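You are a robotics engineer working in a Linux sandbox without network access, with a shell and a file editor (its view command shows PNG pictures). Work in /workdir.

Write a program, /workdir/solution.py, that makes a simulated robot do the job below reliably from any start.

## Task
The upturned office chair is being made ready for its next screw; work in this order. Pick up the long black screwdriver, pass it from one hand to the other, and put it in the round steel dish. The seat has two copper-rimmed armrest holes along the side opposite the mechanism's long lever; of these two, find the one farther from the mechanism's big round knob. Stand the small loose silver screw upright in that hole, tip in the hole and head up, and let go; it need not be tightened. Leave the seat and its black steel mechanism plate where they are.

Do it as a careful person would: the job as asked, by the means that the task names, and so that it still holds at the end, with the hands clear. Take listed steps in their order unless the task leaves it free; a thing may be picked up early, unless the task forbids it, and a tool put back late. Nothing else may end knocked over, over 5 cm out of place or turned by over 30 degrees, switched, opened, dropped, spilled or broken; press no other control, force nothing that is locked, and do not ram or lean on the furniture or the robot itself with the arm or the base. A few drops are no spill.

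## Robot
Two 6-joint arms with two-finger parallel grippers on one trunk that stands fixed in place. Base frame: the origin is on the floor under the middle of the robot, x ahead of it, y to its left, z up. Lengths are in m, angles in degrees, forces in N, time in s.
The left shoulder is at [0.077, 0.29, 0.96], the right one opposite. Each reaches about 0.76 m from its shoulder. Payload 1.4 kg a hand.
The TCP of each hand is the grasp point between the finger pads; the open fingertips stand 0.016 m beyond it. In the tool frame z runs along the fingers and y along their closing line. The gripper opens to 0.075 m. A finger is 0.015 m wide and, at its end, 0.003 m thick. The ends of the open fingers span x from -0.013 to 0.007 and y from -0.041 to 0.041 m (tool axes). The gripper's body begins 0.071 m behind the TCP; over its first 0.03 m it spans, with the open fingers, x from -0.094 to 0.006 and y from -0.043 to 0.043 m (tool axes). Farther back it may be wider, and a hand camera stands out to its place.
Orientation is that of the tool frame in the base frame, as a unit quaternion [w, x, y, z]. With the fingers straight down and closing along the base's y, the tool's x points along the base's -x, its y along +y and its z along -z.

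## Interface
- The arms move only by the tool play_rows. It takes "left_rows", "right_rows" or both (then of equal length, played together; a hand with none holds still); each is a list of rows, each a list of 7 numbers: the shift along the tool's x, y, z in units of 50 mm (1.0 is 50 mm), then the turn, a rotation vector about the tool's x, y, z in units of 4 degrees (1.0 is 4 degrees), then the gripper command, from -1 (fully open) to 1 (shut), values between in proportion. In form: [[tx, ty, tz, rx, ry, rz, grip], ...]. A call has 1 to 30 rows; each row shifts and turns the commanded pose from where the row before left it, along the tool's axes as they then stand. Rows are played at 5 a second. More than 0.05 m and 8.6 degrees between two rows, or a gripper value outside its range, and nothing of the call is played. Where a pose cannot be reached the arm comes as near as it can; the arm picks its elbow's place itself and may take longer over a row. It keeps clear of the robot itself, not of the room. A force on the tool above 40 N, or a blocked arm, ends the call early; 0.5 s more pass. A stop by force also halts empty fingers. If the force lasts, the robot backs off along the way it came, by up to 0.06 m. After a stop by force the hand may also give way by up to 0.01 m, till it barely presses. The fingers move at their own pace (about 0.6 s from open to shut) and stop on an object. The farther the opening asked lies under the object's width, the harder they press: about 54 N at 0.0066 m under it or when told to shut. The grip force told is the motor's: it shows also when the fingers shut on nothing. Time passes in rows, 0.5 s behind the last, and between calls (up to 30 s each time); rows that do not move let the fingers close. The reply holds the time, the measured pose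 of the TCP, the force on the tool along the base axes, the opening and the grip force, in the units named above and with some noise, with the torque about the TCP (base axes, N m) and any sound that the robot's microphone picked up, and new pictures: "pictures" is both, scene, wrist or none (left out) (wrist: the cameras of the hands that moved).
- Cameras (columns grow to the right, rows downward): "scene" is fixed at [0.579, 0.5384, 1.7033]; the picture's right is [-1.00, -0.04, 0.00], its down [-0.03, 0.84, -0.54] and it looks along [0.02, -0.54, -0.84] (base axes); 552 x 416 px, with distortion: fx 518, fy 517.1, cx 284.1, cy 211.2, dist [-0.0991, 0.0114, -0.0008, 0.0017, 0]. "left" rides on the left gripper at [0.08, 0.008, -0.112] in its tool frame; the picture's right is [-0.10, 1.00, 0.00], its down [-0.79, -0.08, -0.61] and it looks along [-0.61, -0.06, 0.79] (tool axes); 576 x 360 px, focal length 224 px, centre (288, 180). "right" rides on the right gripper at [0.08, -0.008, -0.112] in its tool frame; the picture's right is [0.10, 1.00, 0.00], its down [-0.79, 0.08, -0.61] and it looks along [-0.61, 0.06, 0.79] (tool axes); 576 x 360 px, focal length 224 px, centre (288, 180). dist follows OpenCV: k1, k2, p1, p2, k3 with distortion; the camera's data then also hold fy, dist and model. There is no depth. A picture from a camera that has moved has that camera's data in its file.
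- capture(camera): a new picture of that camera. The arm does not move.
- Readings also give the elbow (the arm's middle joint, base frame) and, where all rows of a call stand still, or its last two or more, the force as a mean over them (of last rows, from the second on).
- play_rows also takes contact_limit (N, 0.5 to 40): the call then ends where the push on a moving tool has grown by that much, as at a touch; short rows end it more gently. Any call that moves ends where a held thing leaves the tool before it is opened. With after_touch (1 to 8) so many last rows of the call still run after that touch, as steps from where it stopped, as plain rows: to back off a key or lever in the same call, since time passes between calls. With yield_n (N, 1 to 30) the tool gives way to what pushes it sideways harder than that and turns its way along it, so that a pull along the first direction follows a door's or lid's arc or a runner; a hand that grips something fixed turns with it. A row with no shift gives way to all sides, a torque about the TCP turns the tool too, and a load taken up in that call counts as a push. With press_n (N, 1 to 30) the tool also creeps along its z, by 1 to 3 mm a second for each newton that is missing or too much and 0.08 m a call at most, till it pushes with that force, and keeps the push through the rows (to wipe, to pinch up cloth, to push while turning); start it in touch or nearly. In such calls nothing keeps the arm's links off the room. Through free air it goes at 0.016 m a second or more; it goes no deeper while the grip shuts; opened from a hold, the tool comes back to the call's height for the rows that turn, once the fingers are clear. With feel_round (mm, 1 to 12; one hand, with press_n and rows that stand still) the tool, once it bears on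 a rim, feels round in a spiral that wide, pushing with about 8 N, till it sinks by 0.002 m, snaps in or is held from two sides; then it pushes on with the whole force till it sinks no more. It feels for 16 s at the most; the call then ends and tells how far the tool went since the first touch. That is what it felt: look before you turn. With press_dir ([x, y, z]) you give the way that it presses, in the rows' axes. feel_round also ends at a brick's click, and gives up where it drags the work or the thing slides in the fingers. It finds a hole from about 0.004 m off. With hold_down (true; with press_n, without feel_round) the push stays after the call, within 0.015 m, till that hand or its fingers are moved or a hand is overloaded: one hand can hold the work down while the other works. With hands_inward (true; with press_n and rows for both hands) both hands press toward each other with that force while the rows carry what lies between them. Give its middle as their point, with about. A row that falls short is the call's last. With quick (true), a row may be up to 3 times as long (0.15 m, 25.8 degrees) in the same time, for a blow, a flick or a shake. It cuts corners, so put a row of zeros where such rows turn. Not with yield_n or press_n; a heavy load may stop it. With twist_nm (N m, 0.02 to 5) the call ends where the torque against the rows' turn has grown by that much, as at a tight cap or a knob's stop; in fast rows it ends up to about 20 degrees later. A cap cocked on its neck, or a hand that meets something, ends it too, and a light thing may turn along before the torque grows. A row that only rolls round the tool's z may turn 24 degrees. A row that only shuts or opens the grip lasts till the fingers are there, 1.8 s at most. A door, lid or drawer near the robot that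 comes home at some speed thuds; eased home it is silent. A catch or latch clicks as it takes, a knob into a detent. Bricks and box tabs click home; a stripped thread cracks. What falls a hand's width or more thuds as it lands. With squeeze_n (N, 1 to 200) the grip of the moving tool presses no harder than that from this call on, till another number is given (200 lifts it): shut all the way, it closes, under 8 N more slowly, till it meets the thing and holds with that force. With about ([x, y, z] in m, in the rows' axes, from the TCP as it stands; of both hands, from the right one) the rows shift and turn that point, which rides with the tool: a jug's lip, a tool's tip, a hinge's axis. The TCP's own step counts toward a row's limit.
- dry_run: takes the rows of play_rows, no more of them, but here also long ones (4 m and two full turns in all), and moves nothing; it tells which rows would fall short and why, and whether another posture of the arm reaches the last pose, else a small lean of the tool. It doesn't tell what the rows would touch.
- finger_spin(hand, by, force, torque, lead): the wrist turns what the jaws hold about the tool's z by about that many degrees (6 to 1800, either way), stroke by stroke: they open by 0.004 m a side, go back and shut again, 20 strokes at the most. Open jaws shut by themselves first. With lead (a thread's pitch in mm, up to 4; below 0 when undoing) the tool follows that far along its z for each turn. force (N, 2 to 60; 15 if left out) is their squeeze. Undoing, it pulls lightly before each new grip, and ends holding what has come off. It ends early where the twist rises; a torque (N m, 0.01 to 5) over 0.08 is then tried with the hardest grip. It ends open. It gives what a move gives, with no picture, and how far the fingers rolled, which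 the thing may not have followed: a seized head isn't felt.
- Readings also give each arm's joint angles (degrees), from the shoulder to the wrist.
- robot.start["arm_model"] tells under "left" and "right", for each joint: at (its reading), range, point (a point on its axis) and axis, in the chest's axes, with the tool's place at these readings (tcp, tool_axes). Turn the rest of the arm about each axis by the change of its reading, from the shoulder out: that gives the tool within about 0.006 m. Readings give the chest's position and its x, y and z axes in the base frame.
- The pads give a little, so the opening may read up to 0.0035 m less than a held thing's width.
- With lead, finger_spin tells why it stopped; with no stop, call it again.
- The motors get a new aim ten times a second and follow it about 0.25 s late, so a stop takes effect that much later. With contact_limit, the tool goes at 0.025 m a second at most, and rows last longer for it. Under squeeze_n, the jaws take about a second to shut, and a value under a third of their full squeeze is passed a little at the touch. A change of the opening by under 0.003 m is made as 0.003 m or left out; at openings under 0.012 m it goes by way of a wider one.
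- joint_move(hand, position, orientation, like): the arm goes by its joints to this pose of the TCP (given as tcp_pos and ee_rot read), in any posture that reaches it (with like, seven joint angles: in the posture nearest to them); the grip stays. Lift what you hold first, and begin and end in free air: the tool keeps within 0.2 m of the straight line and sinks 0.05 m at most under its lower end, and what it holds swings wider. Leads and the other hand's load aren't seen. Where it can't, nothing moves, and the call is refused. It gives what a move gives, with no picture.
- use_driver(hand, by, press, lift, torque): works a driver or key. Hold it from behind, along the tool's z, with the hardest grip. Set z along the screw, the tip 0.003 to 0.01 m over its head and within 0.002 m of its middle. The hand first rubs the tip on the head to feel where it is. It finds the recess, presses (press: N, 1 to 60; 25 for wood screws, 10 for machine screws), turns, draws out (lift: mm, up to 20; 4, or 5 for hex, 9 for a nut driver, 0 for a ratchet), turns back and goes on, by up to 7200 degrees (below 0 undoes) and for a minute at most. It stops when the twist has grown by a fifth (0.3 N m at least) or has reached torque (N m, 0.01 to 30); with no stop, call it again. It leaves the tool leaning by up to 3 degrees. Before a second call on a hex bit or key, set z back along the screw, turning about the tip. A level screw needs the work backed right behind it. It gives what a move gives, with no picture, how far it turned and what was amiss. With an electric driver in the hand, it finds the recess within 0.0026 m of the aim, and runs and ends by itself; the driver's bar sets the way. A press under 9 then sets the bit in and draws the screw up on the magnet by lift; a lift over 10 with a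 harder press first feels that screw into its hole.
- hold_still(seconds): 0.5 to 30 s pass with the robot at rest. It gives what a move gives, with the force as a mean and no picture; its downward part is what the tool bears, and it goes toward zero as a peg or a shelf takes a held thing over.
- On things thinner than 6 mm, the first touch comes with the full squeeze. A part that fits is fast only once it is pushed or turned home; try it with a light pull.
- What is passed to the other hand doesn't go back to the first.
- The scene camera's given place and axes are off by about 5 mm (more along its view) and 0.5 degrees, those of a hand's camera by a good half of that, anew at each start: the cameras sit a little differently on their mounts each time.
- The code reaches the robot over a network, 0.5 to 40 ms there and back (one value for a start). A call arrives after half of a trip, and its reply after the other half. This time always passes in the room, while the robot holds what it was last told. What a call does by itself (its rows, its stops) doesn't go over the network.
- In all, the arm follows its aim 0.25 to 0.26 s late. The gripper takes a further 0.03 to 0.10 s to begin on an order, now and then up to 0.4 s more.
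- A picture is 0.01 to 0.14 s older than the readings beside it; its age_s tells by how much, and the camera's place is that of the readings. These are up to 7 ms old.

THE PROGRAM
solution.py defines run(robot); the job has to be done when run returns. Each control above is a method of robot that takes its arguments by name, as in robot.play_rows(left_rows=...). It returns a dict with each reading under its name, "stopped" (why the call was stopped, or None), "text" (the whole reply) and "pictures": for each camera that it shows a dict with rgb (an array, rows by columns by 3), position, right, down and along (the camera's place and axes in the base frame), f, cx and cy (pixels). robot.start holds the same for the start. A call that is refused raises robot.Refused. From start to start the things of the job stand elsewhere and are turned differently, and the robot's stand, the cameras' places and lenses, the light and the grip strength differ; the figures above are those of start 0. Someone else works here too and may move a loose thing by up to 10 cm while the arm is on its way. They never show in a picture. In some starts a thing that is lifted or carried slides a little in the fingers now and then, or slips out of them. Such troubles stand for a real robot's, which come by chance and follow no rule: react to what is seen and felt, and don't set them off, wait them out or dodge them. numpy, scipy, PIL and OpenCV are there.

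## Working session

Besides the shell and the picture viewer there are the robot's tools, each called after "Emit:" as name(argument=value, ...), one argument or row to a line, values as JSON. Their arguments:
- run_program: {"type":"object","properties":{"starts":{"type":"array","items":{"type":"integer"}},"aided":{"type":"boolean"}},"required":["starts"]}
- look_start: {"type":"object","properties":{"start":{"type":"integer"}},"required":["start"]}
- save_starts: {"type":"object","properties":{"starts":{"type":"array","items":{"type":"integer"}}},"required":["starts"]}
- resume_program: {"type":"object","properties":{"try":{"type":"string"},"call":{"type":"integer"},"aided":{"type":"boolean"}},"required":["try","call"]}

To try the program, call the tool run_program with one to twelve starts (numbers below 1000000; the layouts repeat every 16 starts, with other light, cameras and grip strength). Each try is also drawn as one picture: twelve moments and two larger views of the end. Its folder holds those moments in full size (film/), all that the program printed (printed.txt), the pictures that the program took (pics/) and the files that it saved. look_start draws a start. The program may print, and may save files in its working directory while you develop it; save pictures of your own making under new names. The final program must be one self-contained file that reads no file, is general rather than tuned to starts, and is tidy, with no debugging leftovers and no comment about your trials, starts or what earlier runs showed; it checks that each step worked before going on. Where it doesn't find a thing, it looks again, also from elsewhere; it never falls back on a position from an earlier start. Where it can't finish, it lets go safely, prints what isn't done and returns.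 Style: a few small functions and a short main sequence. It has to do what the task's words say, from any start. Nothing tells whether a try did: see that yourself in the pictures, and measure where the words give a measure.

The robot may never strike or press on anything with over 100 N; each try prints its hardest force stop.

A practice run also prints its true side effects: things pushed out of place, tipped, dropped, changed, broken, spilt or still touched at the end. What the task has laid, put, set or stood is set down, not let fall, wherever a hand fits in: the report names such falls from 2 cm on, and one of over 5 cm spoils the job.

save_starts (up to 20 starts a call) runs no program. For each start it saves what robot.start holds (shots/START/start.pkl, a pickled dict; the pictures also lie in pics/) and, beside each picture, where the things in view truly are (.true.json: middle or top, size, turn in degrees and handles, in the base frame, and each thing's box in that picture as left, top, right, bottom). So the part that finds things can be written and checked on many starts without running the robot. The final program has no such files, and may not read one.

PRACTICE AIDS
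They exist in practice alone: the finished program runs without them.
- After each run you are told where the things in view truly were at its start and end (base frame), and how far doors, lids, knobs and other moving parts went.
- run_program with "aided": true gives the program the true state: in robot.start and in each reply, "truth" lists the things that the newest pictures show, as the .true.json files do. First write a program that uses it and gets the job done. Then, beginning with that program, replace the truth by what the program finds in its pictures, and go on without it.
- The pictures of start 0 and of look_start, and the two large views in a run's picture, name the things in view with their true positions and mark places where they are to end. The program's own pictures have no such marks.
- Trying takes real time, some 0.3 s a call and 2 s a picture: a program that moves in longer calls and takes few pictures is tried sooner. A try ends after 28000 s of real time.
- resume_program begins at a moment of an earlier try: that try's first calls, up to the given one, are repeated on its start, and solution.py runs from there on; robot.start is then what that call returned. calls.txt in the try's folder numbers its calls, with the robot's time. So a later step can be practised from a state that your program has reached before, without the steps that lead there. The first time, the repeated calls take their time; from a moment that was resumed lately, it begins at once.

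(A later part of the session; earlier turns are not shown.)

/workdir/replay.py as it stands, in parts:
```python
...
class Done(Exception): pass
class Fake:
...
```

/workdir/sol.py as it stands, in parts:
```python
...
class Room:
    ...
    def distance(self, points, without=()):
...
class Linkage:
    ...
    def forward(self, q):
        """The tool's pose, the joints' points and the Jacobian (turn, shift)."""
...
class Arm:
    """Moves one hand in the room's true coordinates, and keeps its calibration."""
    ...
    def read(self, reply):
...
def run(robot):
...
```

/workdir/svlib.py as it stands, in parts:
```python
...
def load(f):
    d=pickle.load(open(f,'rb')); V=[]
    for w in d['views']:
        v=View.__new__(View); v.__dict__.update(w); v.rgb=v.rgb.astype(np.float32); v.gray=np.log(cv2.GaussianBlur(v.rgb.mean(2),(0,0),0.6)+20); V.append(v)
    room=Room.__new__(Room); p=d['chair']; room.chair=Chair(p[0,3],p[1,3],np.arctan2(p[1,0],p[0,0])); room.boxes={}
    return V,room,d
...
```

Emit:
run_program(
  starts=[132,133,134,137,139,140,142,143],
  aided=true,
)

```text
start 132: the program ran to its end; ended at 197 s after 109 calls; force stops 0; side effects: none; picture: runs/029_start132/film.png
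truly, at the start (base frame, m): black screwdriver middle [0.601, -0.08, 0.831], turned -84.0 degrees; screw dish middle [0.636, 0.219, 0.772], turned 1.0 degrees; loose screw middle [0.535, 0.015, 0.83], turned 164.0 degrees; chair seat middle [0.743, -0.13, 0.788], turned -90.0 degrees; chair mechanism middle [0.736, -0.119, 0.84], turned -90.0 degrees; castor socket middle [0.388, -0.066, 1.229], turned to -0.0 degrees (shut 0.0, open 360.0); castor socket middle [0.583, -0.425, 1.229], turned to -0.0 degrees (shut 0.0, open 360.0)
truly, at the end (base frame, m): black screwdriver middle [0.604, 0.226, 0.79], turned -5.0 degrees; screw dish middle [0.636, 0.219, 0.772], turned 1.0 degrees; loose screw middle [0.549, -0.032, 0.826], turned 161.0 degrees; chair seat middle [0.743, -0.13, 0.788], turned -90.0 degrees; chair mechanism middle [0.736, -0.119, 0.84], turned -90.0 degrees; castor socket middle [0.583, -0.425, 1.229], turned to -0.0 degrees (shut 0.0, open 360.0); leverless-side knob-end plate screw middle [0.661, -0.224, 0.824], turned 90.0 degrees; leatherette sheet middle [0.753, 0.424, 0.75], its own corners [[0.482, 0.6, 0.738], [0.529, 0.232, 0.751], [1.01, 0.242, 0.75], [1.03, 0.62, 0.75]], 100% lying open; tilt tension knob middle [0.733, -0.197, 0.912], turned to 720.0 degrees (shut 0.0, open 1800.0); cream curtain cloth middle [0.763, 0.6, 0.751], its own corners [[0.501, 0.8, 0.714], [0.494, 0.429, 0.744], [1.019, 0.44, 0.751], [1.043, 0.804, 0.75]], 99% lying open; castor socket middle [0.67, 0.231, 1.229], turned to -0.0 degrees (shut 0.0, open 360.0); tilt housing middle [0.735, -0.138, 0.877], turned to -0.0 degrees (shut 0.0, open 12.0)
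truly, parts that move: castor socket turns from 0 (shut) to 360 (open) degrees: -0 at the start, -0 to -0 on the way, -0 at the end; castor socket turns from 0 (shut) to 360 (open) degrees: -0 at the start, -0 to -0 on the way, -0 at the end; tilt tension knob turns from 0 (shut) to 1800 (open) degrees: 720 at the start, 720 to 720 on the way, 720 at the end; tilt housing turns from 0 (shut) to 12 (open) degrees: -0 at the start, -0 to -0 on the way, -0 at the end; castor socket turns from 0 (shut) to 360 (open) degrees: -0 at the start, -0 to -0 on the way, -0 at the end; tilt lock slides from 0 (shut) to 12 (open) mm: 0 at the start, 0 to 0 on the way, 0 at the end; gas lift slides from 0 (shut) to 100 (open) mm: 70 at the start, 70 to 70 on the way, 70 at the end; star base turns from 0 (shut) to 360 (open) degrees: 40 at the start, 40 to 40 on the way, 40 at the end

start 133: the program ran to its end; ended at 246 s after 143 calls; force stops 0; side effects: none; picture: runs/029_start133/film.png
truly, at the start (base frame, m): black screwdriver middle [0.701, -0.18, 0.831], turned -84.0 degrees; screw dish middle [0.752, 0.136, 0.772], turned 179.0 degrees; loose screw middle [0.707, -0.003, 0.83], turned -147.0 degrees; chair seat middle [0.843, -0.23, 0.788], turned -90.0 degrees; chair mechanism middle [0.836, -0.219, 0.84], turned -90.0 degrees; castor socket middle [0.488, -0.166, 1.229], turned to -0.0 degrees (shut 0.0, open 360.0)
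truly, at the end (base frame, m): black screwdriver middle [0.72, 0.145, 0.79], turned -10.0 degrees; screw dish middle [0.752, 0.136, 0.772], turned 179.0 degrees; loose screw middle [0.649, -0.132, 0.826], turned -151.0 degrees; chair seat middle [0.843, -0.23, 0.788], turned -90.0 degrees; chair mechanism middle [0.836, -0.219, 0.84], turned -90.0 degrees; leverless-side knob-end plate screw middle [0.761, -0.324, 0.824], turned 90.0 degrees; castor socket middle [0.488, -0.166, 1.229], turned to -0.0 degrees (shut 0.0, open 360.0); tilt tension knob middle [0.833, -0.297, 0.912], turned to 720.0 degrees (shut 0.0, open 1800.0)
truly, parts that move: castor socket turns from 0 (shut) to 360 (open) degrees: -0 at the start, -0 to -0 on the way, -0 at the end; tilt tension knob turns from 0 (shut) to 1800 (open) degrees: 720 at the start, 720 to 720 on the way, 720 at the end; tilt housing turns from 0 (shut) to 12 (open) degrees: -0 at the start, -0 to -0 on the way, -0 at the end; tilt lock slides from 0 (shut) to 12 (open) mm: 0 at the start, 0 to 0 on the way, 0 at the end; gas lift slides from 0 (shut) to 100 (open) mm: 70 at the start, 69.9 to 70 on the way, 69.9 at the end; castor socket turns from 0 (shut) to 360 (open) degrees: -0 at the start, -0 to -0 on the way, -0 at the end; castor socket turns from 0 (shut) to 360 (open) degrees: -0 at the start, -0 to -0 on the way, -0 at the end; star base turns from 0 (shut) to 360 (open) degrees: 40 at the start, 40 to 40 on the way, 40 at the end

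start 134: the program ran to its end; ended at 238 s after 131 calls; force stops 0; side effects: none; picture: runs/029_start134/film.png
truly, at the start (base frame, m): black screwdriver middle [0.601, -0.28, 0.831], turned -84.0 degrees; screw dish middle [0.65, 0.02, 0.772], turned -90.0 degrees; loose screw middle [0.639, -0.135, 0.83], turned -2.0 degrees; chair seat middle [0.743, -0.33, 0.788], turned -90.0 degrees; chair mechanism middle [0.736, -0.319, 0.84], turned -90.0 degrees; castor socket middle [0.388, -0.266, 1.229], turned to -0.0 degrees (shut 0.0, open 360.0)
truly, at the end (base frame, m): black screwdriver middle [0.617, 0.036, 0.791], turned -25.0 degrees; screw dish middle [0.651, 0.02, 0.772], turned -90.0 degrees; loose screw middle [0.549, -0.232, 0.826], turned -7.0 degrees; chair seat middle [0.743, -0.33, 0.788], turned -90.0 degrees; chair mechanism middle [0.736, -0.319, 0.84], turned -90.0 degrees; leverless-side knob-end plate screw middle [0.661, -0.424, 0.824], turned 90.0 degrees; tilt tension knob middle [0.733, -0.397, 0.912], turned to 720.0 degrees (shut 0.0, open 1800.0); tilt housing middle [0.735, -0.338, 0.877], turned to -0.0 degrees (shut 0.0, open 12.0); castor socket middle [0.387, -0.272, 1.229], turned to -0.0 degrees (shut 0.0, open 360.0); leverless-side knobless-end plate screw middle [0.661, -0.214, 0.824], turned 90.0 degrees; gas lift middle [0.733, -0.311, 1.113], slid to 0.0699 (shut 0.0, open 0.1); cream curtain cloth middle [0.763, 0.4, 0.751], its own corners [[0.501, 0.6, 0.714], [0.494, 0.229, 0.744], [1.019, 0.24, 0.751], [1.043, 0.604, 0.75]], 99% lying open; tilt lock middle [0.786, -0.312, 0.852], slid to 0.0 (shut 0.0, open 0.012); star base middle [0.733, -0.311, 1.191], turned to 41.0 degrees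 (shut 0.0, open 360.0); leatherette sheet middle [0.753, 0.224, 0.75], its own corners [[0.482, 0.4, 0.738], [0.529, 0.032, 0.751], [1.01, 0.042, 0.75], [1.03, 0.42, 0.75]], 100% lying open
truly, parts that move: castor socket turns from 0 (shut) to 360 (open) degrees: -0 at the start, -0 to -0 on the way, -0 at the end; tilt tension knob turns from 0 (shut) to 1800 (open) degrees: 720 at the start, 720 to 720 on the way, 720 at the end; tilt housing turns from 0 (shut) to 12 (open) degrees: -0 at the start, -0 to -0 on the way, -0 at the end; gas lift slides from 0 (shut) to 100 (open) mm: 70 at the start, 69.9 to 70 on the way, 69.9 at the end; tilt lock slides from 0 (shut) to 12 (open) mm: 0 at the start, 0 to 0 on the way, 0 at the end; star base turns from 0 (shut) to 360 (open) degrees: 40 at the start, 40 to 41 on the way, 41 at the end; castor socket turns from 0 (shut) to 360 (open) degrees: -0 at the start, -0 to -0 on the way, -0 at the end; castor socket turns from 0 (shut) to 360 (open) degrees: -0 at the start, -0 to -0 on the way, -0 at the end

start 137: the program ran to its end; ended at 277 s after 146 calls; force stops 0; side effects: none; picture: runs/029_start137/film.png
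truly, at the start (base frame, m): black screwdriver middle [0.601, -0.13, 0.831], turned -84.0 degrees; screw dish middle [0.65, 0.17, 0.772], turned -90.0 degrees; loose screw middle [0.59, -0.01, 0.83], turned -90.0 degrees; chair seat middle [0.743, -0.18, 0.788], turned -90.0 degrees; chair mechanism middle [0.736, -0.169, 0.84], turned -90.0 degrees; castor socket middle [0.388, -0.116, 1.229], turned to -0.0 degrees (shut 0.0, open 360.0); castor socket middle [0.67, 0.181, 1.229], turned to -0.0 degrees (shut 0.0, open 360.0)
truly, at the end (base frame, m): black screwdriver middle [0.617, 0.177, 0.791], turned -13.0 degrees; screw dish middle [0.65, 0.17, 0.772], turned -90.0 degrees; loose screw middle [0.55, -0.082, 0.826], turned -99.0 degrees; chair seat middle [0.743, -0.18, 0.788], turned -90.0 degrees; chair mechanism middle [0.736, -0.169, 0.84], turned -90.0 degrees; leverless-side knob-end plate screw middle [0.661, -0.274, 0.824], turned 90.0 degrees; tilt tension knob middle [0.733, -0.247, 0.912], turned to 720.0 degrees (shut 0.0, open 1800.0); leatherette sheet middle [0.753, 0.374, 0.75], its own corners [[0.482, 0.55, 0.738], [0.529, 0.182, 0.751], [1.01, 0.192, 0.75], [1.03, 0.57, 0.75]], 100% lying open; cream curtain cloth middle [0.763, 0.55, 0.751], its own corners [[0.501, 0.75, 0.714], [0.494, 0.379, 0.744], [1.019, 0.39, 0.751], [1.043, 0.754, 0.75]], 99% lying open; tilt housing middle [0.735, -0.188, 0.877], turned to -0.0 degrees (shut 0.0, open 12.0); castor socket middle [0.388, -0.116, 1.229], turned to -0.0 degrees (shut 0.0, open 360.0)
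truly, parts that move: castor socket turns from 0 (shut) to 360 (open) degrees: -0 at the start, -0 to -0 on the way, -0 at the end; castor socket turns from 0 (shut) to 360 (open) degrees: -0 at the start, -0 to -0 on the way, -0 at the end; tilt tension knob turns from 0 (shut) to 1800 (open) degrees: 720 at the start, 720 to 720 on the way, 720 at the end; tilt housing turns from 0 (shut) to 12 (open) degrees: -0 at the start, -0 to -0 on the way, -0 at the end; tilt lock slides from 0 (shut) to 12 (open) mm: 0 at the start, 0 to 0 on the way, 0 at the end; gas lift slides from 0 (shut) to 100 (open) mm: 70 at the start, 69.9 to 70 on the way, 69.9 at the end; star base turns from 0 (shut) to 360 (open) degrees: 40 at the start, 40 to 40 on the way, 40 at the end; height lever turns from 0 (shut) to 7 (open) degrees: -0 at the start, -0 to -0 on the way, -0 at the end
STOP call 28 play_rows stopped in row 5 (right hand): the held thing left the tool; the commanded pose is now the measured one

start 139: the program ran to its end; ended at 283 s after 175 calls; force stops 0; side effects: none; picture: runs/029_start139/film.png
truly, at the start (base frame, m): black screwdriver middle [0.601, -0.18, 0.831], turned -84.0 degrees; screw dish middle [0.66, 0.135, 0.772], turned -105.0 degrees; loose screw middle [0.695, -0.012, 0.83], turned -51.0 degrees; chair seat middle [0.743, -0.23, 0.788], turned -90.0 degrees; chair mechanism middle [0.736, -0.219, 0.84], turned -90.0 degrees; castor socket middle [0.388, -0.166, 1.229], turned to -0.0 degrees (shut 0.0, open 360.0); castor socket middle [0.583, -0.525, 1.229], turned to -0.0 degrees (shut 0.0, open 360.0); castor socket middle [0.67, 0.131, 1.229], turned to -0.0 degrees (shut 0.0, open 360.0)
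truly, at the end (base frame, m): black screwdriver middle [0.631, 0.145, 0.791], turned -16.0 degrees; screw dish middle [0.66, 0.135, 0.772], turned -105.0 degrees; loose screw middle [0.549, -0.132, 0.826], turned -58.0 degrees; chair seat middle [0.743, -0.23, 0.788], turned -90.0 degrees; chair mechanism middle [0.736, -0.219, 0.84], turned -90.0 degrees; leverless-side knob-end plate screw middle [0.661, -0.324, 0.824], turned 90.0 degrees; tilt tension knob middle [0.733, -0.297, 0.912], turned to 720.0 degrees (shut 0.0, open 1800.0); castor socket middle [0.583, -0.525, 1.229], turned to -0.0 degrees (shut 0.0, open 360.0); tilt housing middle [0.735, -0.238, 0.877], turned to -0.0 degrees (shut 0.0, open 12.0); cream curtain cloth middle [0.763, 0.5, 0.751], its own corners [[0.501, 0.7, 0.714], [0.494, 0.329, 0.744], [1.019, 0.34, 0.751], [1.043, 0.704, 0.75]], 99% lying open; castor socket middle [0.388, -0.166, 1.229], turned to -0.0 degrees (shut 0.0, open 360.0); leatherette sheet middle [0.753, 0.324, 0.75], its own corners [[0.482, 0.5, 0.738], [0.529, 0.132, 0.751], [1.01, 0.142, 0.75], [1.03, 0.52, 0.75]], 100% lying open; leverless-side knobless-end plate screw middle [0.661, -0.114, 0.824], turned 90.0 degrees; lever-side knob-end plate screw middle [0.811, -0.324, 0.818], turned -91.0 degrees; gas lift middle [0.733, -0.211, 1.113], slid to 0.0699 (shut 0.0, open 0.1); tilt lock middle [0.786, -0.212, 0.852], slid to 0.0 (shut 0.0, open 0.012)
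truly, parts that move: castor socket turns from 0 (shut) to 360 (open) degrees: -0 at the start, -0 to -0 on the way, -0 at the end; castor socket turns from 0 (shut) to 360 (open) degrees: -0 at the start, -0 to -0 on the way, -0 at the end; castor socket turns from 0 (shut) to 360 (open) degrees: -0 at the start, -0 to -0 on the way, -0 at the end; tilt tension knob turns from 0 (shut) to 1800 (open) degrees: 720 at the start, 720 to 720 on the way, 720 at the end; tilt housing turns from 0 (shut) to 12 (open) degrees: -0 at the start, -0 to -0 on the way, -0 at the end; gas lift slides from 0 (shut) to 100 (open) mm: 70 at the start, 69.9 to 70 on the way, 69.9 at the end; tilt lock slides from 0 (shut) to 12 (open) mm: 0 at the start, 0 to 0 on the way, 0 at the end; star base turns from 0 (shut) to 360 (open) degrees: 40 at the start, 40 to 40 on the way, 40 at the end

start 140: the program ran to its end; ended at 241 s after 134 calls; force stops 0; side effects: none; picture: runs/029_start140/film.png
truly, at the start (base frame, m): black screwdriver middle [0.601, -0.23, 0.831], turned -84.0 degrees; screw dish middle [0.657, 0.07, 0.772], turned -5.0 degrees; loose screw middle [0.666, -0.117, 0.83], turned -56.0 degrees; chair seat middle [0.743, -0.28, 0.788], turned -90.0 degrees; chair mechanism middle [0.736, -0.269, 0.84], turned -90.0 degrees; leverless-side knobless-end plate screw middle [0.661, -0.164, 0.824], turned 90.0 degrees
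truly, at the end (base frame, m): black screwdriver middle [0.623, 0.078, 0.79], turned -22.0 degrees; screw dish middle [0.657, 0.07, 0.771], turned -5.0 degrees; loose screw middle [0.549, -0.182, 0.826], turned -27.0 degrees; chair seat middle [0.743, -0.28, 0.788], turned -90.0 degrees; chair mechanism middle [0.736, -0.269, 0.84], turned -90.0 degrees; leverless-side knob-end plate screw middle [0.661, -0.374, 0.824], turned 90.0 degrees; tilt tension knob middle [0.733, -0.347, 0.912], turned to 720.0 degrees (shut 0.0, open 1800.0); tilt housing middle [0.735, -0.288, 0.877], turned to -0.0 degrees (shut 0.0, open 12.0); castor socket middle [0.388, -0.216, 1.229], turned to -0.0 degrees (shut 0.0, open 360.0); leverless-side knobless-end plate screw middle [0.661, -0.164, 0.824], turned 90.0 degrees; cream curtain cloth middle [0.763, 0.45, 0.751], its own corners [[0.501, 0.65, 0.714], [0.494, 0.279, 0.744], [1.019, 0.29, 0.751], [1.043, 0.654, 0.75]], 99% lying open; gas lift middle [0.733, -0.261, 1.113], slid to 0.0699 (shut 0.0, open 0.1); tilt lock middle [0.786, -0.262, 0.852], slid to 0.0 (shut 0.0, open 0.012); leatherette sheet middle [0.753, 0.274, 0.75], its own corners [[0.482, 0.45, 0.738], [0.529, 0.082, 0.751], [1.01, 0.092, 0.75], [1.03, 0.47, 0.75]], 100% lying open; star base middle [0.733, -0.261, 1.191], turned to 40.0 degrees (shut 0.0, open 360.0)
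truly, parts that move: tilt tension knob turns from 0 (shut) to 1800 (open) degrees: 720 at the start, 720 to 720 on the way, 720 at the end; tilt housing turns from 0 (shut) to 12 (open) degrees: -0 at the start, -0 to -0 on the way, -0 at the end; tilt lock slides from 0 (shut) to 12 (open) mm: 0 at the start, 0 to 0 on the way, 0 at the end; gas lift slides from 0 (shut) to 100 (open) mm: 70 at the start, 69.9 to 70 on the way, 69.9 at the end; star base turns from 0 (shut) to 360 (open) degrees: 40 at the start, 40 to 40 on the way, 40 at the end; castor socket turns from 0 (shut) to 360 (open) degrees: -0 at the start, -0 to -0 on the way, -0 at the end; height lever turns from 0 (shut) to 7 (open) degrees: -0 at the start, -0 to -0 on the way, -0 at the end; castor socket turns from 0 (shut) to 360 (open) degrees: -0 at the start, -0 to -0 on the way, -0 at the end

start 142: the program ran to its end; ended at 189 s after 101 calls; force stops 0; side effects: none; picture: runs/029_start142/film.png
truly, at the start (base frame, m): black screwdriver middle [0.601, -0.18, 0.831], turned -84.0 degrees; screw dish middle [0.725, 0.13, 0.772], turned -90.0 degrees; loose screw middle [0.562, -0.013, 0.83], turned -94.0 degrees; chair seat middle [0.743, -0.23, 0.788], turned -90.0 degrees; chair mechanism middle [0.736, -0.219, 0.84], turned -90.0 degrees; castor socket middle [0.388, -0.166, 1.229], turned to -0.0 degrees (shut 0.0, open 360.0); castor socket middle [0.583, -0.525, 1.229], turned to -0.0 degrees (shut 0.0, open 360.0); castor socket middle [0.67, 0.131, 1.229], turned to -0.0 degrees (shut 0.0, open 360.0)
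truly, at the end (base frame, m): black screwdriver middle [0.69, 0.137, 0.791], turned -14.0 degrees; screw dish middle [0.725, 0.13, 0.772], turned -90.0 degrees; loose screw middle [0.549, -0.132, 0.826], turned -113.0 degrees; chair seat middle [0.743, -0.23, 0.788], turned -90.0 degrees; chair mechanism middle [0.736, -0.219, 0.84], turned -90.0 degrees; leverless-side knob-end plate screw middle [0.661, -0.324, 0.824], turned 90.0 degrees; castor socket middle [0.583, -0.525, 1.229], turned to -0.0 degrees (shut 0.0, open 360.0); tilt tension knob middle [0.733, -0.297, 0.912], turned to 720.0 degrees (shut 0.0, open 1800.0); tilt housing middle [0.735, -0.238, 0.877], turned to -0.0 degrees (shut 0.0, open 12.0); leatherette sheet middle [0.753, 0.324, 0.75], its own corners [[0.482, 0.5, 0.738], [0.529, 0.132, 0.751], [1.01, 0.142, 0.75], [1.03, 0.52, 0.75]], 100% lying open; cream curtain cloth middle [0.763, 0.5, 0.751], its own corners [[0.501, 0.7, 0.714], [0.494, 0.329, 0.744], [1.019, 0.34, 0.751], [1.043, 0.704, 0.75]], 99% lying open; castor socket middle [0.388, -0.166, 1.229], turned to -0.0 degrees (shut 0.0, open 360.0); leverless-side knobless-end plate screw middle [0.661, -0.114, 0.824], turned 90.0 degrees; gas lift middle [0.733, -0.211, 1.113], slid to 0.07 (shut 0.0, open 0.1); tilt lock middle [0.786, -0.212, 0.852], slid to 0.0 (shut 0.0, open 0.012)
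truly, parts that move: castor socket turns from 0 (shut) to 360 (open) degrees: -0 at the start, -0 to -0 on the way, -0 at the end; castor socket turns from 0 (shut) to 360 (open) degrees: -0 at the start, -0 to -0 on the way, -0 at the end; castor socket turns from 0 (shut) to 360 (open) degrees: -0 at the start, -0 to -0 on the way, -0 at the end; tilt tension knob turns from 0 (shut) to 1800 (open) degrees: 720 at the start, 720 to 720 on the way, 720 at the end; tilt housing turns from 0 (shut) to 12 (open) degrees: -0 at the start, -0 to -0 on the way, -0 at the end; gas lift slides from 0 (shut) to 100 (open) mm: 70 at the start, 70 to 70 on the way, 70 at the end; tilt lock slides from 0 (shut) to 12 (open) mm: 0 at the start, 0 to 0 on the way, 0 at the end; star base turns from 0 (shut) to 360 (open) degrees: 40 at the start, 40 to 40 on the way, 40 at the end

start 143: the program ran to its end; ended at 205 s after 112 calls; force stops 0; side effects: none; picture: runs/029_start143/film.png
truly, at the start (base frame, m): black screwdriver middle [0.651, -0.28, 0.831], turned -84.0 degrees; screw dish middle [0.663, 0.032, 0.772], turned -93.0 degrees; loose screw middle [0.718, -0.125, 0.83], turned -124.0 degrees; chair seat middle [0.793, -0.33, 0.788], turned -90.0 degrees; chair mechanism middle [0.786, -0.319, 0.84], turned -90.0 degrees
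truly, at the end (base frame, m): black screwdriver middle [0.631, 0.046, 0.791], turned -25.0 degrees; screw dish middle [0.663, 0.032, 0.772], turned -93.0 degrees; loose screw middle [0.599, -0.232, 0.826], turned -129.0 degrees; chair seat middle [0.793, -0.33, 0.788], turned -90.0 degrees; chair mechanism middle [0.786, -0.319, 0.84], turned -90.0 degrees; leverless-side knob-end plate screw middle [0.711, -0.424, 0.824], turned 90.0 degrees; tilt tension knob middle [0.783, -0.397, 0.912], turned to 720.0 degrees (shut 0.0, open 1800.0); tilt housing middle [0.785, -0.338, 0.877], turned to -0.0 degrees (shut 0.0, open 12.0); leverless-side knobless-end plate screw middle [0.711, -0.214, 0.824], turned 90.0 degrees; gas lift middle [0.783, -0.311, 1.113], slid to 0.07 (shut 0.0, open 0.1); cream curtain cloth middle [0.813, 0.4, 0.751], its own corners [[0.551, 0.6, 0.714], [0.544, 0.229, 0.744], [1.069, 0.24, 0.751], [1.093, 0.604, 0.75]], 99% lying open; tilt lock middle [0.836, -0.312, 0.852], slid to 0.0 (shut 0.0, open 0.012)
truly, parts that move: tilt tension knob turns from 0 (shut) to 1800 (open) degrees: 720 at the start, 720 to 720 on the way, 720 at the end; tilt housing turns from 0 (shut) to 12 (open) degrees: -0 at the start, -0 to -0 on the way, -0 at the end; gas lift slides from 0 (shut) to 100 (open) mm: 70 at the start, 70 to 70 on the way, 70 at the end; tilt lock slides from 0 (shut) to 12 (open) mm: 0 at the start, 0 to 0 on the way, 0 at the end; castor socket turns from 0 (shut) to 360 (open) degrees: -0 at the start, -0 to -0 on the way, -0 at the end; star base turns from 0 (shut) to 360 (open) degrees: 40 at the start, 40 to 40 on the way, 40 at the end; height lever turns from 0 (shut) to 7 (open) degrees: -0 at the start, -0 to -0 on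 the way, -0 at the end
```

```bash
cd /workdir; python3 trouble.py 029; cat runs/029_start139/notes.txt | cut -c1-200; cat runs/029_start134/notes.txt | cut -c1-200
```

```text
029_start132 110 taps [1] missed 0
029_start133 144 taps [6] missed 0 80-81 screw by [-2 -1 36] tilt 3 81-82 screw by [ -54 -124   15] tilt 12 83-84 screw by [  3   1 -20] tilt 2 85-86 screw by [ -3  -3 -17] tilt 2 87-88 screw by [-1 -1 -9] tilt 2 92-93 screw by [ 1  0 -8] tilt 2 131-132 screw by [-2  0 -9] tilt 0
029_start134 132 taps [3] missed 0
029_start137 147 taps [1] missed 0 | [28] FAILED the screwdriver slipped out of the right hand | [35] right TIGHT [-18.5  -7.9   2.8  11.   16.9  21.   25.1  29.4  33.
029_start139 176 taps [10] missed 0
029_start140 135 taps [6] missed 0 | [0] right TIGHT [-21.8 -15.2  -8.6  -1.8   5.8  14.6  24.2  34.4  44.9
029_start142 102 taps [1] missed 0
029_start143 113 taps [1] missed 0 | [0] right TIGHT [-21.9 -10.5   0.2   4.1  10.5  20.8  33.5  47.9  63.2
[2] right mount [-2.1  0.2 -1.3] [0.97, 0.93]
[4] left mount [ 3.5 -0.3 -3.8] [0.97, 0.95]
[5] dish 0.84 err [ 6.9 -2.7  0. ] tilt 1
[10] driver 0.58 [0.83, 0.51, 0.44] err [-0.1  3.2 -0.2] tilt 5
[10] screw 0.77 err [-1.1  0.5  0.3] tilt 0
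[12] pick spin -18 lean -30 merit -0.85
[15] refit 0.79 err [-0.2  1.3 -0.2] tilt 5
[17] refit 0.75 err [-0.3  0.9 -0.2] tilt 5
[21] gripped 0.0327 off [ 1.2  3.8 -1.5] elbow 45
[23] in hand [50.2  0.  -6.1]
[24] dish 0.84 err [-0.5  0.4  0. ] tilt 1
[24] handover [-0.152, 0.046, 0.06] [123.  -0. -58.   2.] [-0.]
[28] gauged 0.60 5 [52.6  0.  -5.8] err [ 1.  -3.3 -0.9] tilt 40
[30] for taker 0.61 elbow 73 err [ 1.8 -2.  -1.8] tilt 41
[34] for taker 0.66 elbow 74 err [ 1.8 -2.8 -2. ] tilt 41
[38] taker width 0.0049 [-0.5 -0.8  1.2]
[44] gauged 0.31 5 [156.3   0.    1.9] err [-1.   0.7 -1.8] tilt 41
[45] dish 0.84 err [ 7.3 -3.5  0. ] tilt 1
[49] gauged 0.35 0 [154.8   0.    5.5] err [-3.7  2.1 -0.6] tilt 43
[49] dish 0.56 err [1.8 1.6 0. ] tilt 1
[59] laid 0.74 err [-1.   0.7 -3.4] tilt 46
[64] screw -0.85 0.54 -0.18 [10, 5] err [-0.6  0.2  0.3] tilt 0
[66] left merit -0.73 tilt 66
[66] right merit -1.76 tilt 54
[68] refit 0.88 3 err [ 0.9 -0.8  0.3] tilt 0
[72] refit 0.73 0 err [ 0.6 -0.8  0.1] tilt 0
[77] gripped 0.0116 off [-3.   0.3  0.9] elbow 49
[81] held 0.66 [17.6 -0.6 14.9] [ 0.   0.6 -0.9]
[83] over 5 err [-1.7  0.3 -0.6] tilt 2
[85] over 0 err [-1.5  0.4 -0. ] tilt 2
[92] rim -0.9
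[165] in [-0.9 -0.3 -0.4] [ 0.3 -0.2 -0.8] [-0.4 -0.4 -1.4] [-2.6 -0.2 -0.8] [ 1.7 -0.3 -0.8] [ 0.2  0.1 -1.3] [-2.1  0.5 -0.7] [-2.  -0.4 -0.8] [-0.8  0.9 -0.8] [-1.3 -1.9 -5.3] [-1.3 -2.1 -5.4]
[165] lean 0.6 err [-1.7 -0.9 -1.1] tilt 0
[173] stands 0.94 lean 0 [ 0.8 -0.2 12.1] err [ 1.5 -0.2 -0.2] tilt 0
[2] right mount [-4.6 -1.1  3.2] [0.96, 0.91]
[4] left mount [-6.6  1.8  2.3] [0.98, 0.97]
[5] dish 0.92 err [ 6.2 -0.2  0. ] tilt 1
[10] driver 0.84 [0.79, 0.63, 0.62] err [-1.6  2.1 -0.2] tilt 5
[10] screw 1.08 err [ 0.2 -1.4  0.3] tilt 0
[12] pick spin -15 lean 40 merit -0.95
[15] refit 0.75 err [-1.5  1.4 -0.2] tilt 5
[19] refit 0.67 err [-0.5 -3.6 -0.2] tilt 5
[24] gripped 0.0319 off [-0.4  1.5  2.5] elbow 58
[26] in hand [53.4  0.  -1.7]
[27] dish 0.89 err [ 5.6 -0.7  0. ] tilt 1
[27] handover [-0.16, 0.154, 0.063] [153.   5. -87.  40.] [-0.7]
[32] gauged 0.52 4 [52.2  0.  -5.6] err [ 1.3 -0.   0. ] tilt 88
[34] for taker 0.48 elbow 86 err [ 1.2 -1.7 -0.3] tilt 88
[36] for taker 0.53 elbow 88 err [ 1.4 -1.2 -1.4] tilt 88
[39] taker width 0.005 [ 0.4 -1.5  1.7]
[45] gauged 0.32 9 [161.    0.    2.9] err [ 1.6 -3.2 -2.5] tilt 87
[46] dish 0.85 err [7.4 0.8 0. ] tilt 1
[50] gauged 0.35 4 [160.4   0.    4.5] err [ 4.4 -1.3 -0.6] tilt 127
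[50] dish 0.81 err [ 4.  -1.8  0. ] tilt 1
[58] laid 0.71 err [ 0.2 -0.   1. ] tilt 135
[63] screw -0.82 0.94 0.19 [10, 6] err [-0.5 -1.1  0.3] tilt 0
[65] left merit -1.50 tilt 70
[65] right merit -0.01 tilt 46
[67] refit 0.97 5 err [ 0.5 -1.1  0.3] tilt 0
[69] refit 0.98 4 err [ 0.5 -1.   0.3] tilt 0
[82] gripped 0.0115 off [ 0.3 -1.  -0.3] elbow 73
[86] held 0.62 [10.6  1.  21.2] [ 0.  -0.2 -2.6]
[88] over 6 err [ 0.9 -0.4 -1.4] tilt 3
[90] over 5 err [ 0.3 -0.2 -0.9] tilt 2
[99] rim -0.6
[121] in [-1.1  0.1 -1.2] [-1.5  0.1 -1.1] [-0.2 -0.  -5.3] [ 0.4 -0.4 -5.6]
[121] lean 0.4 err [ 1.1 -0.4 -1.3] tilt 0
[129] stands 1.03 lean 0 [ 0.5 -0.5 12.1] err [ 1.2 -0.5 -0.2] tilt 0
```

```bash
cd /workdir; python3 - <<'E'
import pickle,numpy as np
log,_=pickle.load(open('runs/029_start134/log.pkl','rb'))
last=None
for i,(n,k,o) in enumerate(log):
    for t in o.get('truth') or []:
        if t['name']=='castor socket' and t['centre'][0]<0.45:
            if t['centre']!=last: print(i,n,list(k),t['centre'],o.get('right_joint angles'),o.get('left_joint angles'))
            else: seen=i
            last=t['centre']; print(i,end=' ')
E
echo; cat runs/029_start137/notes.txt | cut -c1-220
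```

```text
0 start [] [0.388, -0.266, 1.229] [-42.5, 2.9, 0.0, 94.0, 82.1, 89.6, -42.2] [44.0, 17.5, 0.0, 77.6, 85.7, 89.6, 43.8]
0 1 2 3 4 5 6 7 8 9 10 11 12 13 31 play_rows ['right_rows', 'pictures'] [0.387, -0.272, 1.229] [2.9, 48.0, 0.0, 121.1, -71.5, 72.2, 89.2] [-17.6, -4.0, 0.0, 148.9, -32.1, 96.1, 2.7]
31 32 33 34 35 36 37 38 39 40 41 42 43 44 45 46 47 48 49 50 51 52 53 54 55 56 57 58 59 60 61 62 63 64 65 85 86 87 88 89 90 91 92 93 94 95 96 97 98 99 100 101 102 103 104 105 106 107 108 109 110 111 112 113 114 115 116 117 118 119 120 121 122 123 124 125 126 127 128 129 130 131 
[2] right mount [-0.9  1.9 -0.9] [0.98, 0.96]
[4] left mount [ 2.6  1.9 -2.3] [0.98, 0.97]
[5] dish 0.93 err [4.9 0.5 0. ] tilt 1
[10] driver 0.70 [0.72, 0.52, 0.66] err [-0.9  2.5 -0.2] tilt 5
[10] screw 1.11 err [-1.  -0.1  0.3] tilt 0
[12] pick spin -15 lean -30 merit -0.76
[15] refit 0.79 err [-0.9  1.9 -0.2] tilt 5
[20] refit 0.73 err [-0.2  0.4 -0.2] tilt 5
[26] gripped 0.0322 off [ 2.6  0.9 -0.3] elbow 52
[28] SHORT stopped in row 5 (right hand): the held thing left the tool; the commanded pose is now the measured one []
[28] FAILED the screwdriver slipped out of the right hand
[35] right TIGHT [-18.5  -7.9   2.8  11.   16.9  21.   25.1  29.4  33.7  36.   36.7  37.6  38.7  39.4  39.4  36.7  32.9  29.9  34.1  32.   28.5  27.9  31.2  39.8  55.2  72.6  95.9  73.7]
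[42] driver 0.83 [0.85, 0.55, 0.62] err [-0.3  1.4 -0.2] tilt 5
[42] screw 1.10 err [-0.3 -0.2  0.3] tilt 0
[44] pick spin -22 lean -35 merit -0.92
[46] refit 0.78 err [ 0.1  1.5 -0.2] tilt 5
[48] refit 0.81 err [ 0.6  0.6 -0.2] tilt 5
[53] gripped 0.033 off [ 2.9  2.1 -1.4] elbow 59
[55] in hand [50.6  0.  -7.7]
[56] dish 0.94 err [4.6 0.5 0. ] tilt 1
[56] handover [-0.14, -0.001, 0.06] [112.  -2. -69.  -4.] [-0.]
[60] gauged 0.48 2 [ 52.7   0.  -13.6] err [ 5.6 -0.7 -2.5] tilt 46
[62] for taker 0.49 elbow 60 err [ 4.2 -1.9 -2.4] tilt 46
[65] for taker 0.63 elbow 63 err [ 4.   2.3 -2.3] tilt 46
[69] taker width 0.0049 [ 0.4 -1.3  1. ]
[75] gauged 0.35 6 [164.9   0.    0.4] err [ 2.8 -4.9 -5.4] tilt 45
[76] dish 0.94 err [4.4 1.2 0. ] tilt 1
[80] gauged 0.32 3 [162.    0.    1.7] err [6.  1.8 1.7] tilt 41
[80] dish 0.82 err [4.5 0.3 0. ] tilt 1
[90] laid 0.70 err [-1.   2.2  1.3] tilt 46
[95] screw -0.91 1.11 0.25 [13, 7] err [-0.4 -0.1  0.3] tilt 0
[97] left merit -0.00 tilt 48
[97] right merit -0.00 tilt 48
[99] refit 0.96 10 err [-0.7 -0.5  0.3] tilt 0
[105] refit 0.90 11 err [-0.4  0.1  0.2] tilt 0
[111] gripped 0.0117 off [ 0.8 -0.7  0.7] elbow 75
[115] held 0.68 [10.1  0.1 19.6] [-0.  -0.2  1.3]
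[117] over 8 err [ 0.   0.5 -0.6] tilt 1
[119] over 7 err [ 0.3  0.6 -0.9] tilt 2
[126] rim -0.6
[136] in [-1.  -1.4 -3. ] [-1.2 -0.8 -5.6]
[136] lean 2.7 err [-1.3 -0.  -1.3] tilt 0
[144] stands 0.66 lean 0 [ 0.2  0.3 12.1] err [-0.1  0.3 -0.2] tilt 0
```

```bash
cd /workdir; cat replay.py; cat t16.py; ls runs/029_start134/ runs/029_start134/pics | head -60; sed -n 1,40p runs/029_start134/calls.txt | cut -c1-160
```

```text
# replay.py run...: replays logs with the current sol.py and dumps survey views to sv/
import sys,pickle,glob,os,numpy as np,sol
class Done(Exception): pass
class Fake:
    class Refused(Exception): pass
    def __init__(s,log): s.log_=log; s.i=0; s.start=log[0][2]; s.views=[]
    def hook(s,room): s.room=room
    def __getattr__(s,n):
        def call(**k):
            s.i+=1
            if s.i>=len(s.log_) or s.log_[s.i][0]!=n: raise Done((s.i,n))
            return s.log_[s.i][2]
        return call
def truth(f,name):
    for n,k,o in f.log_[:f.i+1][::-1]:
        T={t['name']:t for t in o.get('truth') or []}
        if name in T:
            c=np.array([t for t in f.start['truth'] if t['name']=='chair seat'][0]['centre']); c[2]=sol.SEAT_Z
            return sol.carry(f.room.chair.pose,np.array(T[name]['centre'])-c),T[name].get('tilt')
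sol.note=lambda *w: None
survey=sol.survey
for run in sys.argv[1:]:
    f=Fake(pickle.load(open(f'runs/{run}/log.pkl','rb'))[0])
    def s2(arms,place):
        v=survey(arms,place); r=arms[0].room
        pickle.dump(dict(views=[dict(w.__dict__,rgb=w.rgb.astype(np.uint8),gray=None) for w in v],chair=r.chair.pose,screw=truth(f,'loose screw'),driver=truth(f,'black screwdriver')),open(f'sv/{run}_{f.i:03d}.pkl','wb'))
        return v
    sol.survey=s2
    try: sol.run(f); print(run,'end',f.i,len(f.log_))
    except Done as d: print(run,'diverged',d)
import sys; rn,calls=sys.argv[1],list(map(int,sys.argv[2:])); sys.argv=sys.argv[:1]
exec(open('replay.py').read())
from sol import *
np.set_printoptions(precision=0,suppress=True,linewidth=200)
f=Fake(pickle.load(open(f'runs/{rn}/log.pkl','rb'))[0])
play=sol.Arm.play
def p2(self,path,**o):
    if f.i+1 in calls:
        print('call',f.i+1)
        for q in path[::2]:
            c,r=self.balls(q); d=self.room.distance(c)-r; d2=self.room.distance(c,['robot'])-r; k=d2.argmin()
            print('q',q/DEG,'tcp',origin(self.pose(q))*1000,'all %.0f'%(d.min()*1000),'ball',k-len(r),c[k]*1000,'dist %.0f'%(d2[k]*1000))
        if f.i+1==calls[-1]: raise Done()
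    return play(self,path,**o)
sol.Arm.play=p2
try: sol.run(f)
except Done: pass
runs/029_start134/:
calls.txt
film
film.png
fits
log.pkl
notes.txt
pics
printed.txt
solution.py
sv_010.pkl
sv_063.pkl
sv_129.pkl

runs/029_start134/pics:
000_left.json
000_left.png
000_right.json
000_right.png
000_scene.json
000_scene.png
003_right.json
003_right.png
006_left.json
006_left.png
007_scene.json
007_scene.png
010_left.json
010_left.png
012_right.json
012_right.png
014_scene.json
014_scene.png
021_right.json
021_right.png
026_right.json
026_right.png
036_scene.json
036_scene.png
041_right.json
041_right.png
043_scene.json
043_scene.png
046_left.json
046_left.png
048_left.json
048_left.png
059_left.json
059_left.png
060_scene.json
060_scene.png
061_scene.json
061_scene.png
065_left.json
065_left.png
066_scene.json
066_scene.png
074_left.json
074_left.png
075_scene.json
1 5.0 s play_rows
2 5.8 s play_rows
3 11.2 s play_rows
4 11.9 s play_rows
5 12.0 s capture
6 18.9 s play_rows
7 19.6 s play_rows
8 23.6 s play_rows
9 24.4 s play_rows
10 24.5 s capture
11 32.2 s play_rows
12 35.9 s play_rows
13 43.3 s play_rows
14 45.6 s play_rows
15 46.4 s play_rows
16 47.8 s play_rows
17 48.9 s play_rows
18 50.0 s play_rows
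19 50.8 s play_rows
20 52.2 s play_rows
21 53.3 s play_rows
22 54.8 s play_rows
23 57.2 s play_rows
24 58.5 s play_rows
25 59.6 s play_rows
26 61.1 s play_rows
27 61.2 s capture
28 69.6 s play_rows
29 72.9 s play_rows
30 74.3 s play_rows
31 75.0 s play_rows
32 75.0 s capture
33 81.1 s play_rows
34 81.8 s play_rows
35 83.3 s play_rows
36 84.0 s play_rows
37 85.8 s play_rows
38 87.3 s play_rows
39 88.6 s play_rows
40 89.8 s play_rows
```

```bash
cd /workdir; python3 t16.py 029_start134 13 14 25 26 28 29 2>&1 | cut -c1-150
```

```text
call 13
q [-19.  -6. 150. -34.  96.   2.] tcp [ 419. -442.  934.] all 74 ball -1 [ 312. -389. 1097.] dist 82
q [-18.  -5. 149. -32.  96.   2.] tcp [ 424. -434.  929.] all 79 ball -1 [ 321. -385. 1095.] dist 79
q [-14.  -4. 148. -31.  98.   3.] tcp [ 435. -413.  927.] all 72 ball -1 [ 333. -368. 1095.] dist 72
q [ -8.  -2. 145. -28. 100.   5.] tcp [ 449. -380.  924.] all 66 ball -1 [ 349. -341. 1095.] dist 66
q [ -1.   0. 142. -25. 103.   7.] tcp [ 461. -336.  921.] all 63 ball -1 [ 365. -304. 1095.] dist 63
q [  7.   2. 139. -22. 106.   9.] tcp [ 470. -282.  917.] all 62 ball -1 [ 377. -256. 1094.] dist 62
q [ 17.   5. 135. -18. 110.  12.] tcp [ 470. -220.  913.] all 64 ball -1 [ 382. -198. 1093.] dist 64
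q [ 27.   8. 131. -13. 114.  15.] tcp [ 459. -152.  910.] all 74 ball -1 [ 374. -133. 1091.] dist 74
q [ 38.  11. 127.  -9. 118.  18.] tcp [435. -84. 906.] all 103 ball -1 [ 352.  -66. 1088.] dist 103
q [ 46.  14. 122.  -4. 122.  22.] tcp [412. -35. 903.] all 97 ball -1 [ 330.  -14. 1085.] dist 140
q [ 40.  20. 111.   7. 124.  34.] tcp [450. -55. 897.] all 109 ball -3 [ 262. -120. 1143.] dist 109
q [ 35.  27. 100.  18. 127.  47.] tcp [485. -82. 892.] all 73 ball -3 [ 302. -121. 1143.] dist 73
q [ 30.  33.  90.  28. 129.  58.] tcp [ 515. -113.  887.] all 44 ball -3 [ 340. -129. 1141.] dist 44
q [ 26.  39.  81.  38. 131.  69.] tcp [ 539. -148.  882.] all 27 ball -3 [ 374. -142. 1137.] dist 27
q [ 22.  44.  72.  46. 133.  78.] tcp [ 557. -183.  879.] all 14 ball -4 [ 332. -186. 1167.] dist 14
q [ 18.  48.  65.  54. 135.  86.] tcp [ 569. -215.  876.] all 8 ball -4 [ 350. -199. 1158.] dist 8
q [ 16.  51.  60.  59. 136.  93.] tcp [ 576. -242.  874.] all 11 ball -4 [ 363. -210. 1150.] dist 11
q [ 14.  54.  56.  63. 137.  97.] tcp [ 579. -261.  872.] all 15 ball -4 [ 371. -219. 1144.] dist 15
q [ 13.  55.  54.  65. 137.  99.] tcp [ 580. -271.  872.] all 17 ball -4 [ 375. -224. 1141.] dist 17
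q [ 13.  55.  54.  65. 137. 100.] tcp [ 580. -272.  872.] all 17 ball -4 [ 376. -224. 1140.] dist 17
call 25
q [  7.  58.  59.  51. 136.  90.] tcp [ 598. -317.  829.] all -9 ball -7 [ 584. -189.  816.] dist -9
q [  7.  57.  58.  51. 137.  90.] tcp [ 601. -317.  836.] all -2 ball -7 [ 587. -189.  823.] dist -2
call 26
q [  7.  57.  57.  53. 137.  90.] tcp [ 601. -317.  844.] all 5 ball -7 [ 588. -189.  830.] dist 5
q [  7.  55.  53.  58. 137.  90.] tcp [ 603. -317.  880.] all 14 ball -4 [ 379. -255. 1141.] dist 14
q [  7.  54.  52.  59. 137.  90.] tcp [ 602. -317.  887.] all 11 ball -4 [ 377. -255. 1145.] dist 11
call 28
q [  7.  54.  52.  59. 137.  90.] tcp [ 602. -316.  886.] all 11 ball -4 [ 377. -255. 1145.] dist 11
q [  8.  54.  54.  58. 136.  89.] tcp [ 599. -312.  878.] all 14 ball -4 [ 377. -253. 1142.] dist 14
q [ 10.  54.  55.  56. 135.  89.] tcp [ 601. -290.  877.] all 14 ball -4 [ 374. -242. 1143.] dist 14
q [ 12.  53.  57.  54. 133.  88.] tcp [ 603. -258.  875.] all 14 ball -4 [ 369. -227. 1145.] dist 14
q [ 16.  52.  59.  50. 130.  86.] tcp [ 603. -216.  873.] all 14 ball -4 [ 362. -209. 1147.] dist 14
q [ 20.  51.  62.  46. 127.  85.] tcp [ 598. -165.  872.] all 17 ball -4 [ 352. -187. 1149.] dist 17
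q [ 25.  49.  65.  41. 124.  83.] tcp [ 588. -107.  872.] all 11 ball -13 [ 609. -139.  867.] dist 11
q [ 30.  48.  68.  36. 120.  81.] tcp [568. -45. 873.] all 31 ball -13 [594. -73. 867.] dist 31
q [ 36.  46.  71.  30. 115.  79.] tcp [539.  18. 876.] all 61 ball -13 [569.  -4. 868.] dist 61
q [ 42.  44.  75.  24. 111.  77.] tcp [500.  81. 881.] all 76 ball -13 [534.  64. 872.] dist 76
q [ 48.  42.  79.  18. 107.  75.] tcp [451. 138. 887.] all 115 ball -13 [487. 129. 878.] dist 115
q [ 54.  41.  82.  12. 102.  73.] tcp [394. 188. 895.] all 88 ball -13 [431. 186. 887.] dist 141
q [48. 43. 87.  3. 98. 75.] tcp [439. 160. 867.] all 97 ball -13 [476. 155. 858.] dist 97
q [ 39.  44.  93. -11.  94.  77.] tcp [494. 114. 859.] all 60 ball -13 [530. 107. 849.] dist 60
q [ 32.  45.  99. -23.  89.  80.] tcp [536.  61. 855.] all 39 ball -13 [572.  52. 846.] dist 39
q [ 25.  46. 104. -35.  85.  82.] tcp [564.   6. 855.] all 27 ball -20 [525. -96. 880.] dist 27
q [ 18.  47. 109. -46.  81.  84.] tcp [579. -47. 858.] all 10 ball -14 [550. -75. 851.] dist 10
q [ 13.  47. 113. -54.  78.  86.] tcp [586. -93. 862.] all 5 ball -13 [ 621. -106.  855.] dist 5
q [  9.  48. 117. -62.  75.  87.] tcp [ 586. -130.  866.] all 0 ball -13 [ 621. -144.  860.] dist 0
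q [  5.  48. 119. -67.  74.  88.] tcp [ 583. -156.  869.] all 10 ball -20 [ 526. -252.  863.] dist 10
q [  3.  49. 121. -70.  72.  89.] tcp [ 581. -172.  872.] all 10 ball -20 [ 522. -267.  863.] dist 10
q [  3.  49. 121. -71.  72.  89.] tcp [ 579. -178.  872.] all 10 ball -20 [ 520. -272.  863.] dist 10
```

View /workdir/runs/029_start134/film.png

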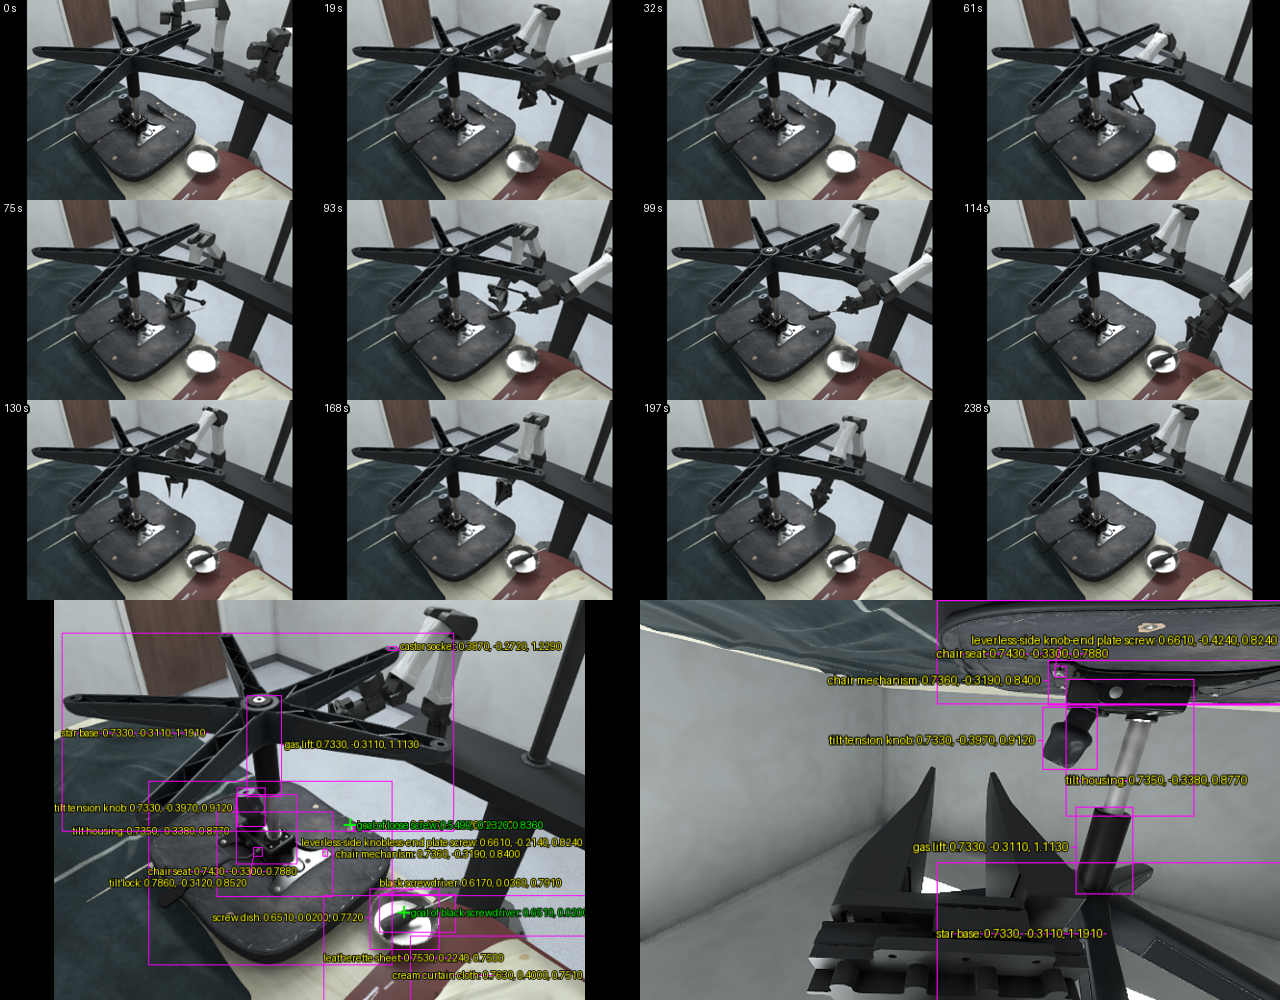

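```bash
cd /workdir; cat > t21.py <<'E'
import sys; rn,calls=sys.argv[1],list(map(int,sys.argv[2:])); sys.argv=sys.argv[:1]
exec(open('replay.py').read())
from sol import *
np.set_printoptions(precision=0,suppress=True,linewidth=200)
f=Fake(pickle.load(open(f'runs/{rn}/log.pkl','rb'))[0])
play=sol.Arm.play
FA=np.linspace([0.06,0.23],[1,0],25)
def p2(self,path,**o):
    if f.i+1 in calls:
        out=[]
        for q in path:
            _,j,J=self.linkage.forward(q+self.state[:6]); e,w=j[2]+self.state[6:9],j[3]+self.state[6:9]
            c=e+FA@np.array([w-e,np.cross(w-e,J[:3,2])]); d=self.room.distance(c,['robot'])-0.04
            out.append((d.min()*1000,d.argmin(),c[d.argmin()]*1000))
        print(f.i+1,min(out,key=lambda a:a[0]))
        if f.i+1==calls[-1]: raise Done()
    return play(self,path,**o)
sol.Arm.play=p2
try: sol.run(f)
except Done: pass
E
python3 t21.py 029_start134 13 16 18 20 25 26 28
```

```text
13 (np.float64(7.176553480909162), np.int64(8), array([ 351., -198., 1158.]))
16 (np.float64(15.391656813824602), np.int64(5), array([ 349., -234., 1147.]))
18 (np.float64(17.273820448884315), np.int64(3), array([ 336., -248., 1150.]))
20 (np.float64(18.4615940855848), np.int64(3), array([ 338., -252., 1147.]))
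25 (np.float64(20.987734860497813), np.int64(2), array([ 335., -261., 1146.]))
26 (np.float64(7.140773227056113), np.int64(5), array([ 349., -259., 1154.]))
28 (np.float64(7.348485821980728), np.int64(5), array([ 349., -259., 1154.]))
```

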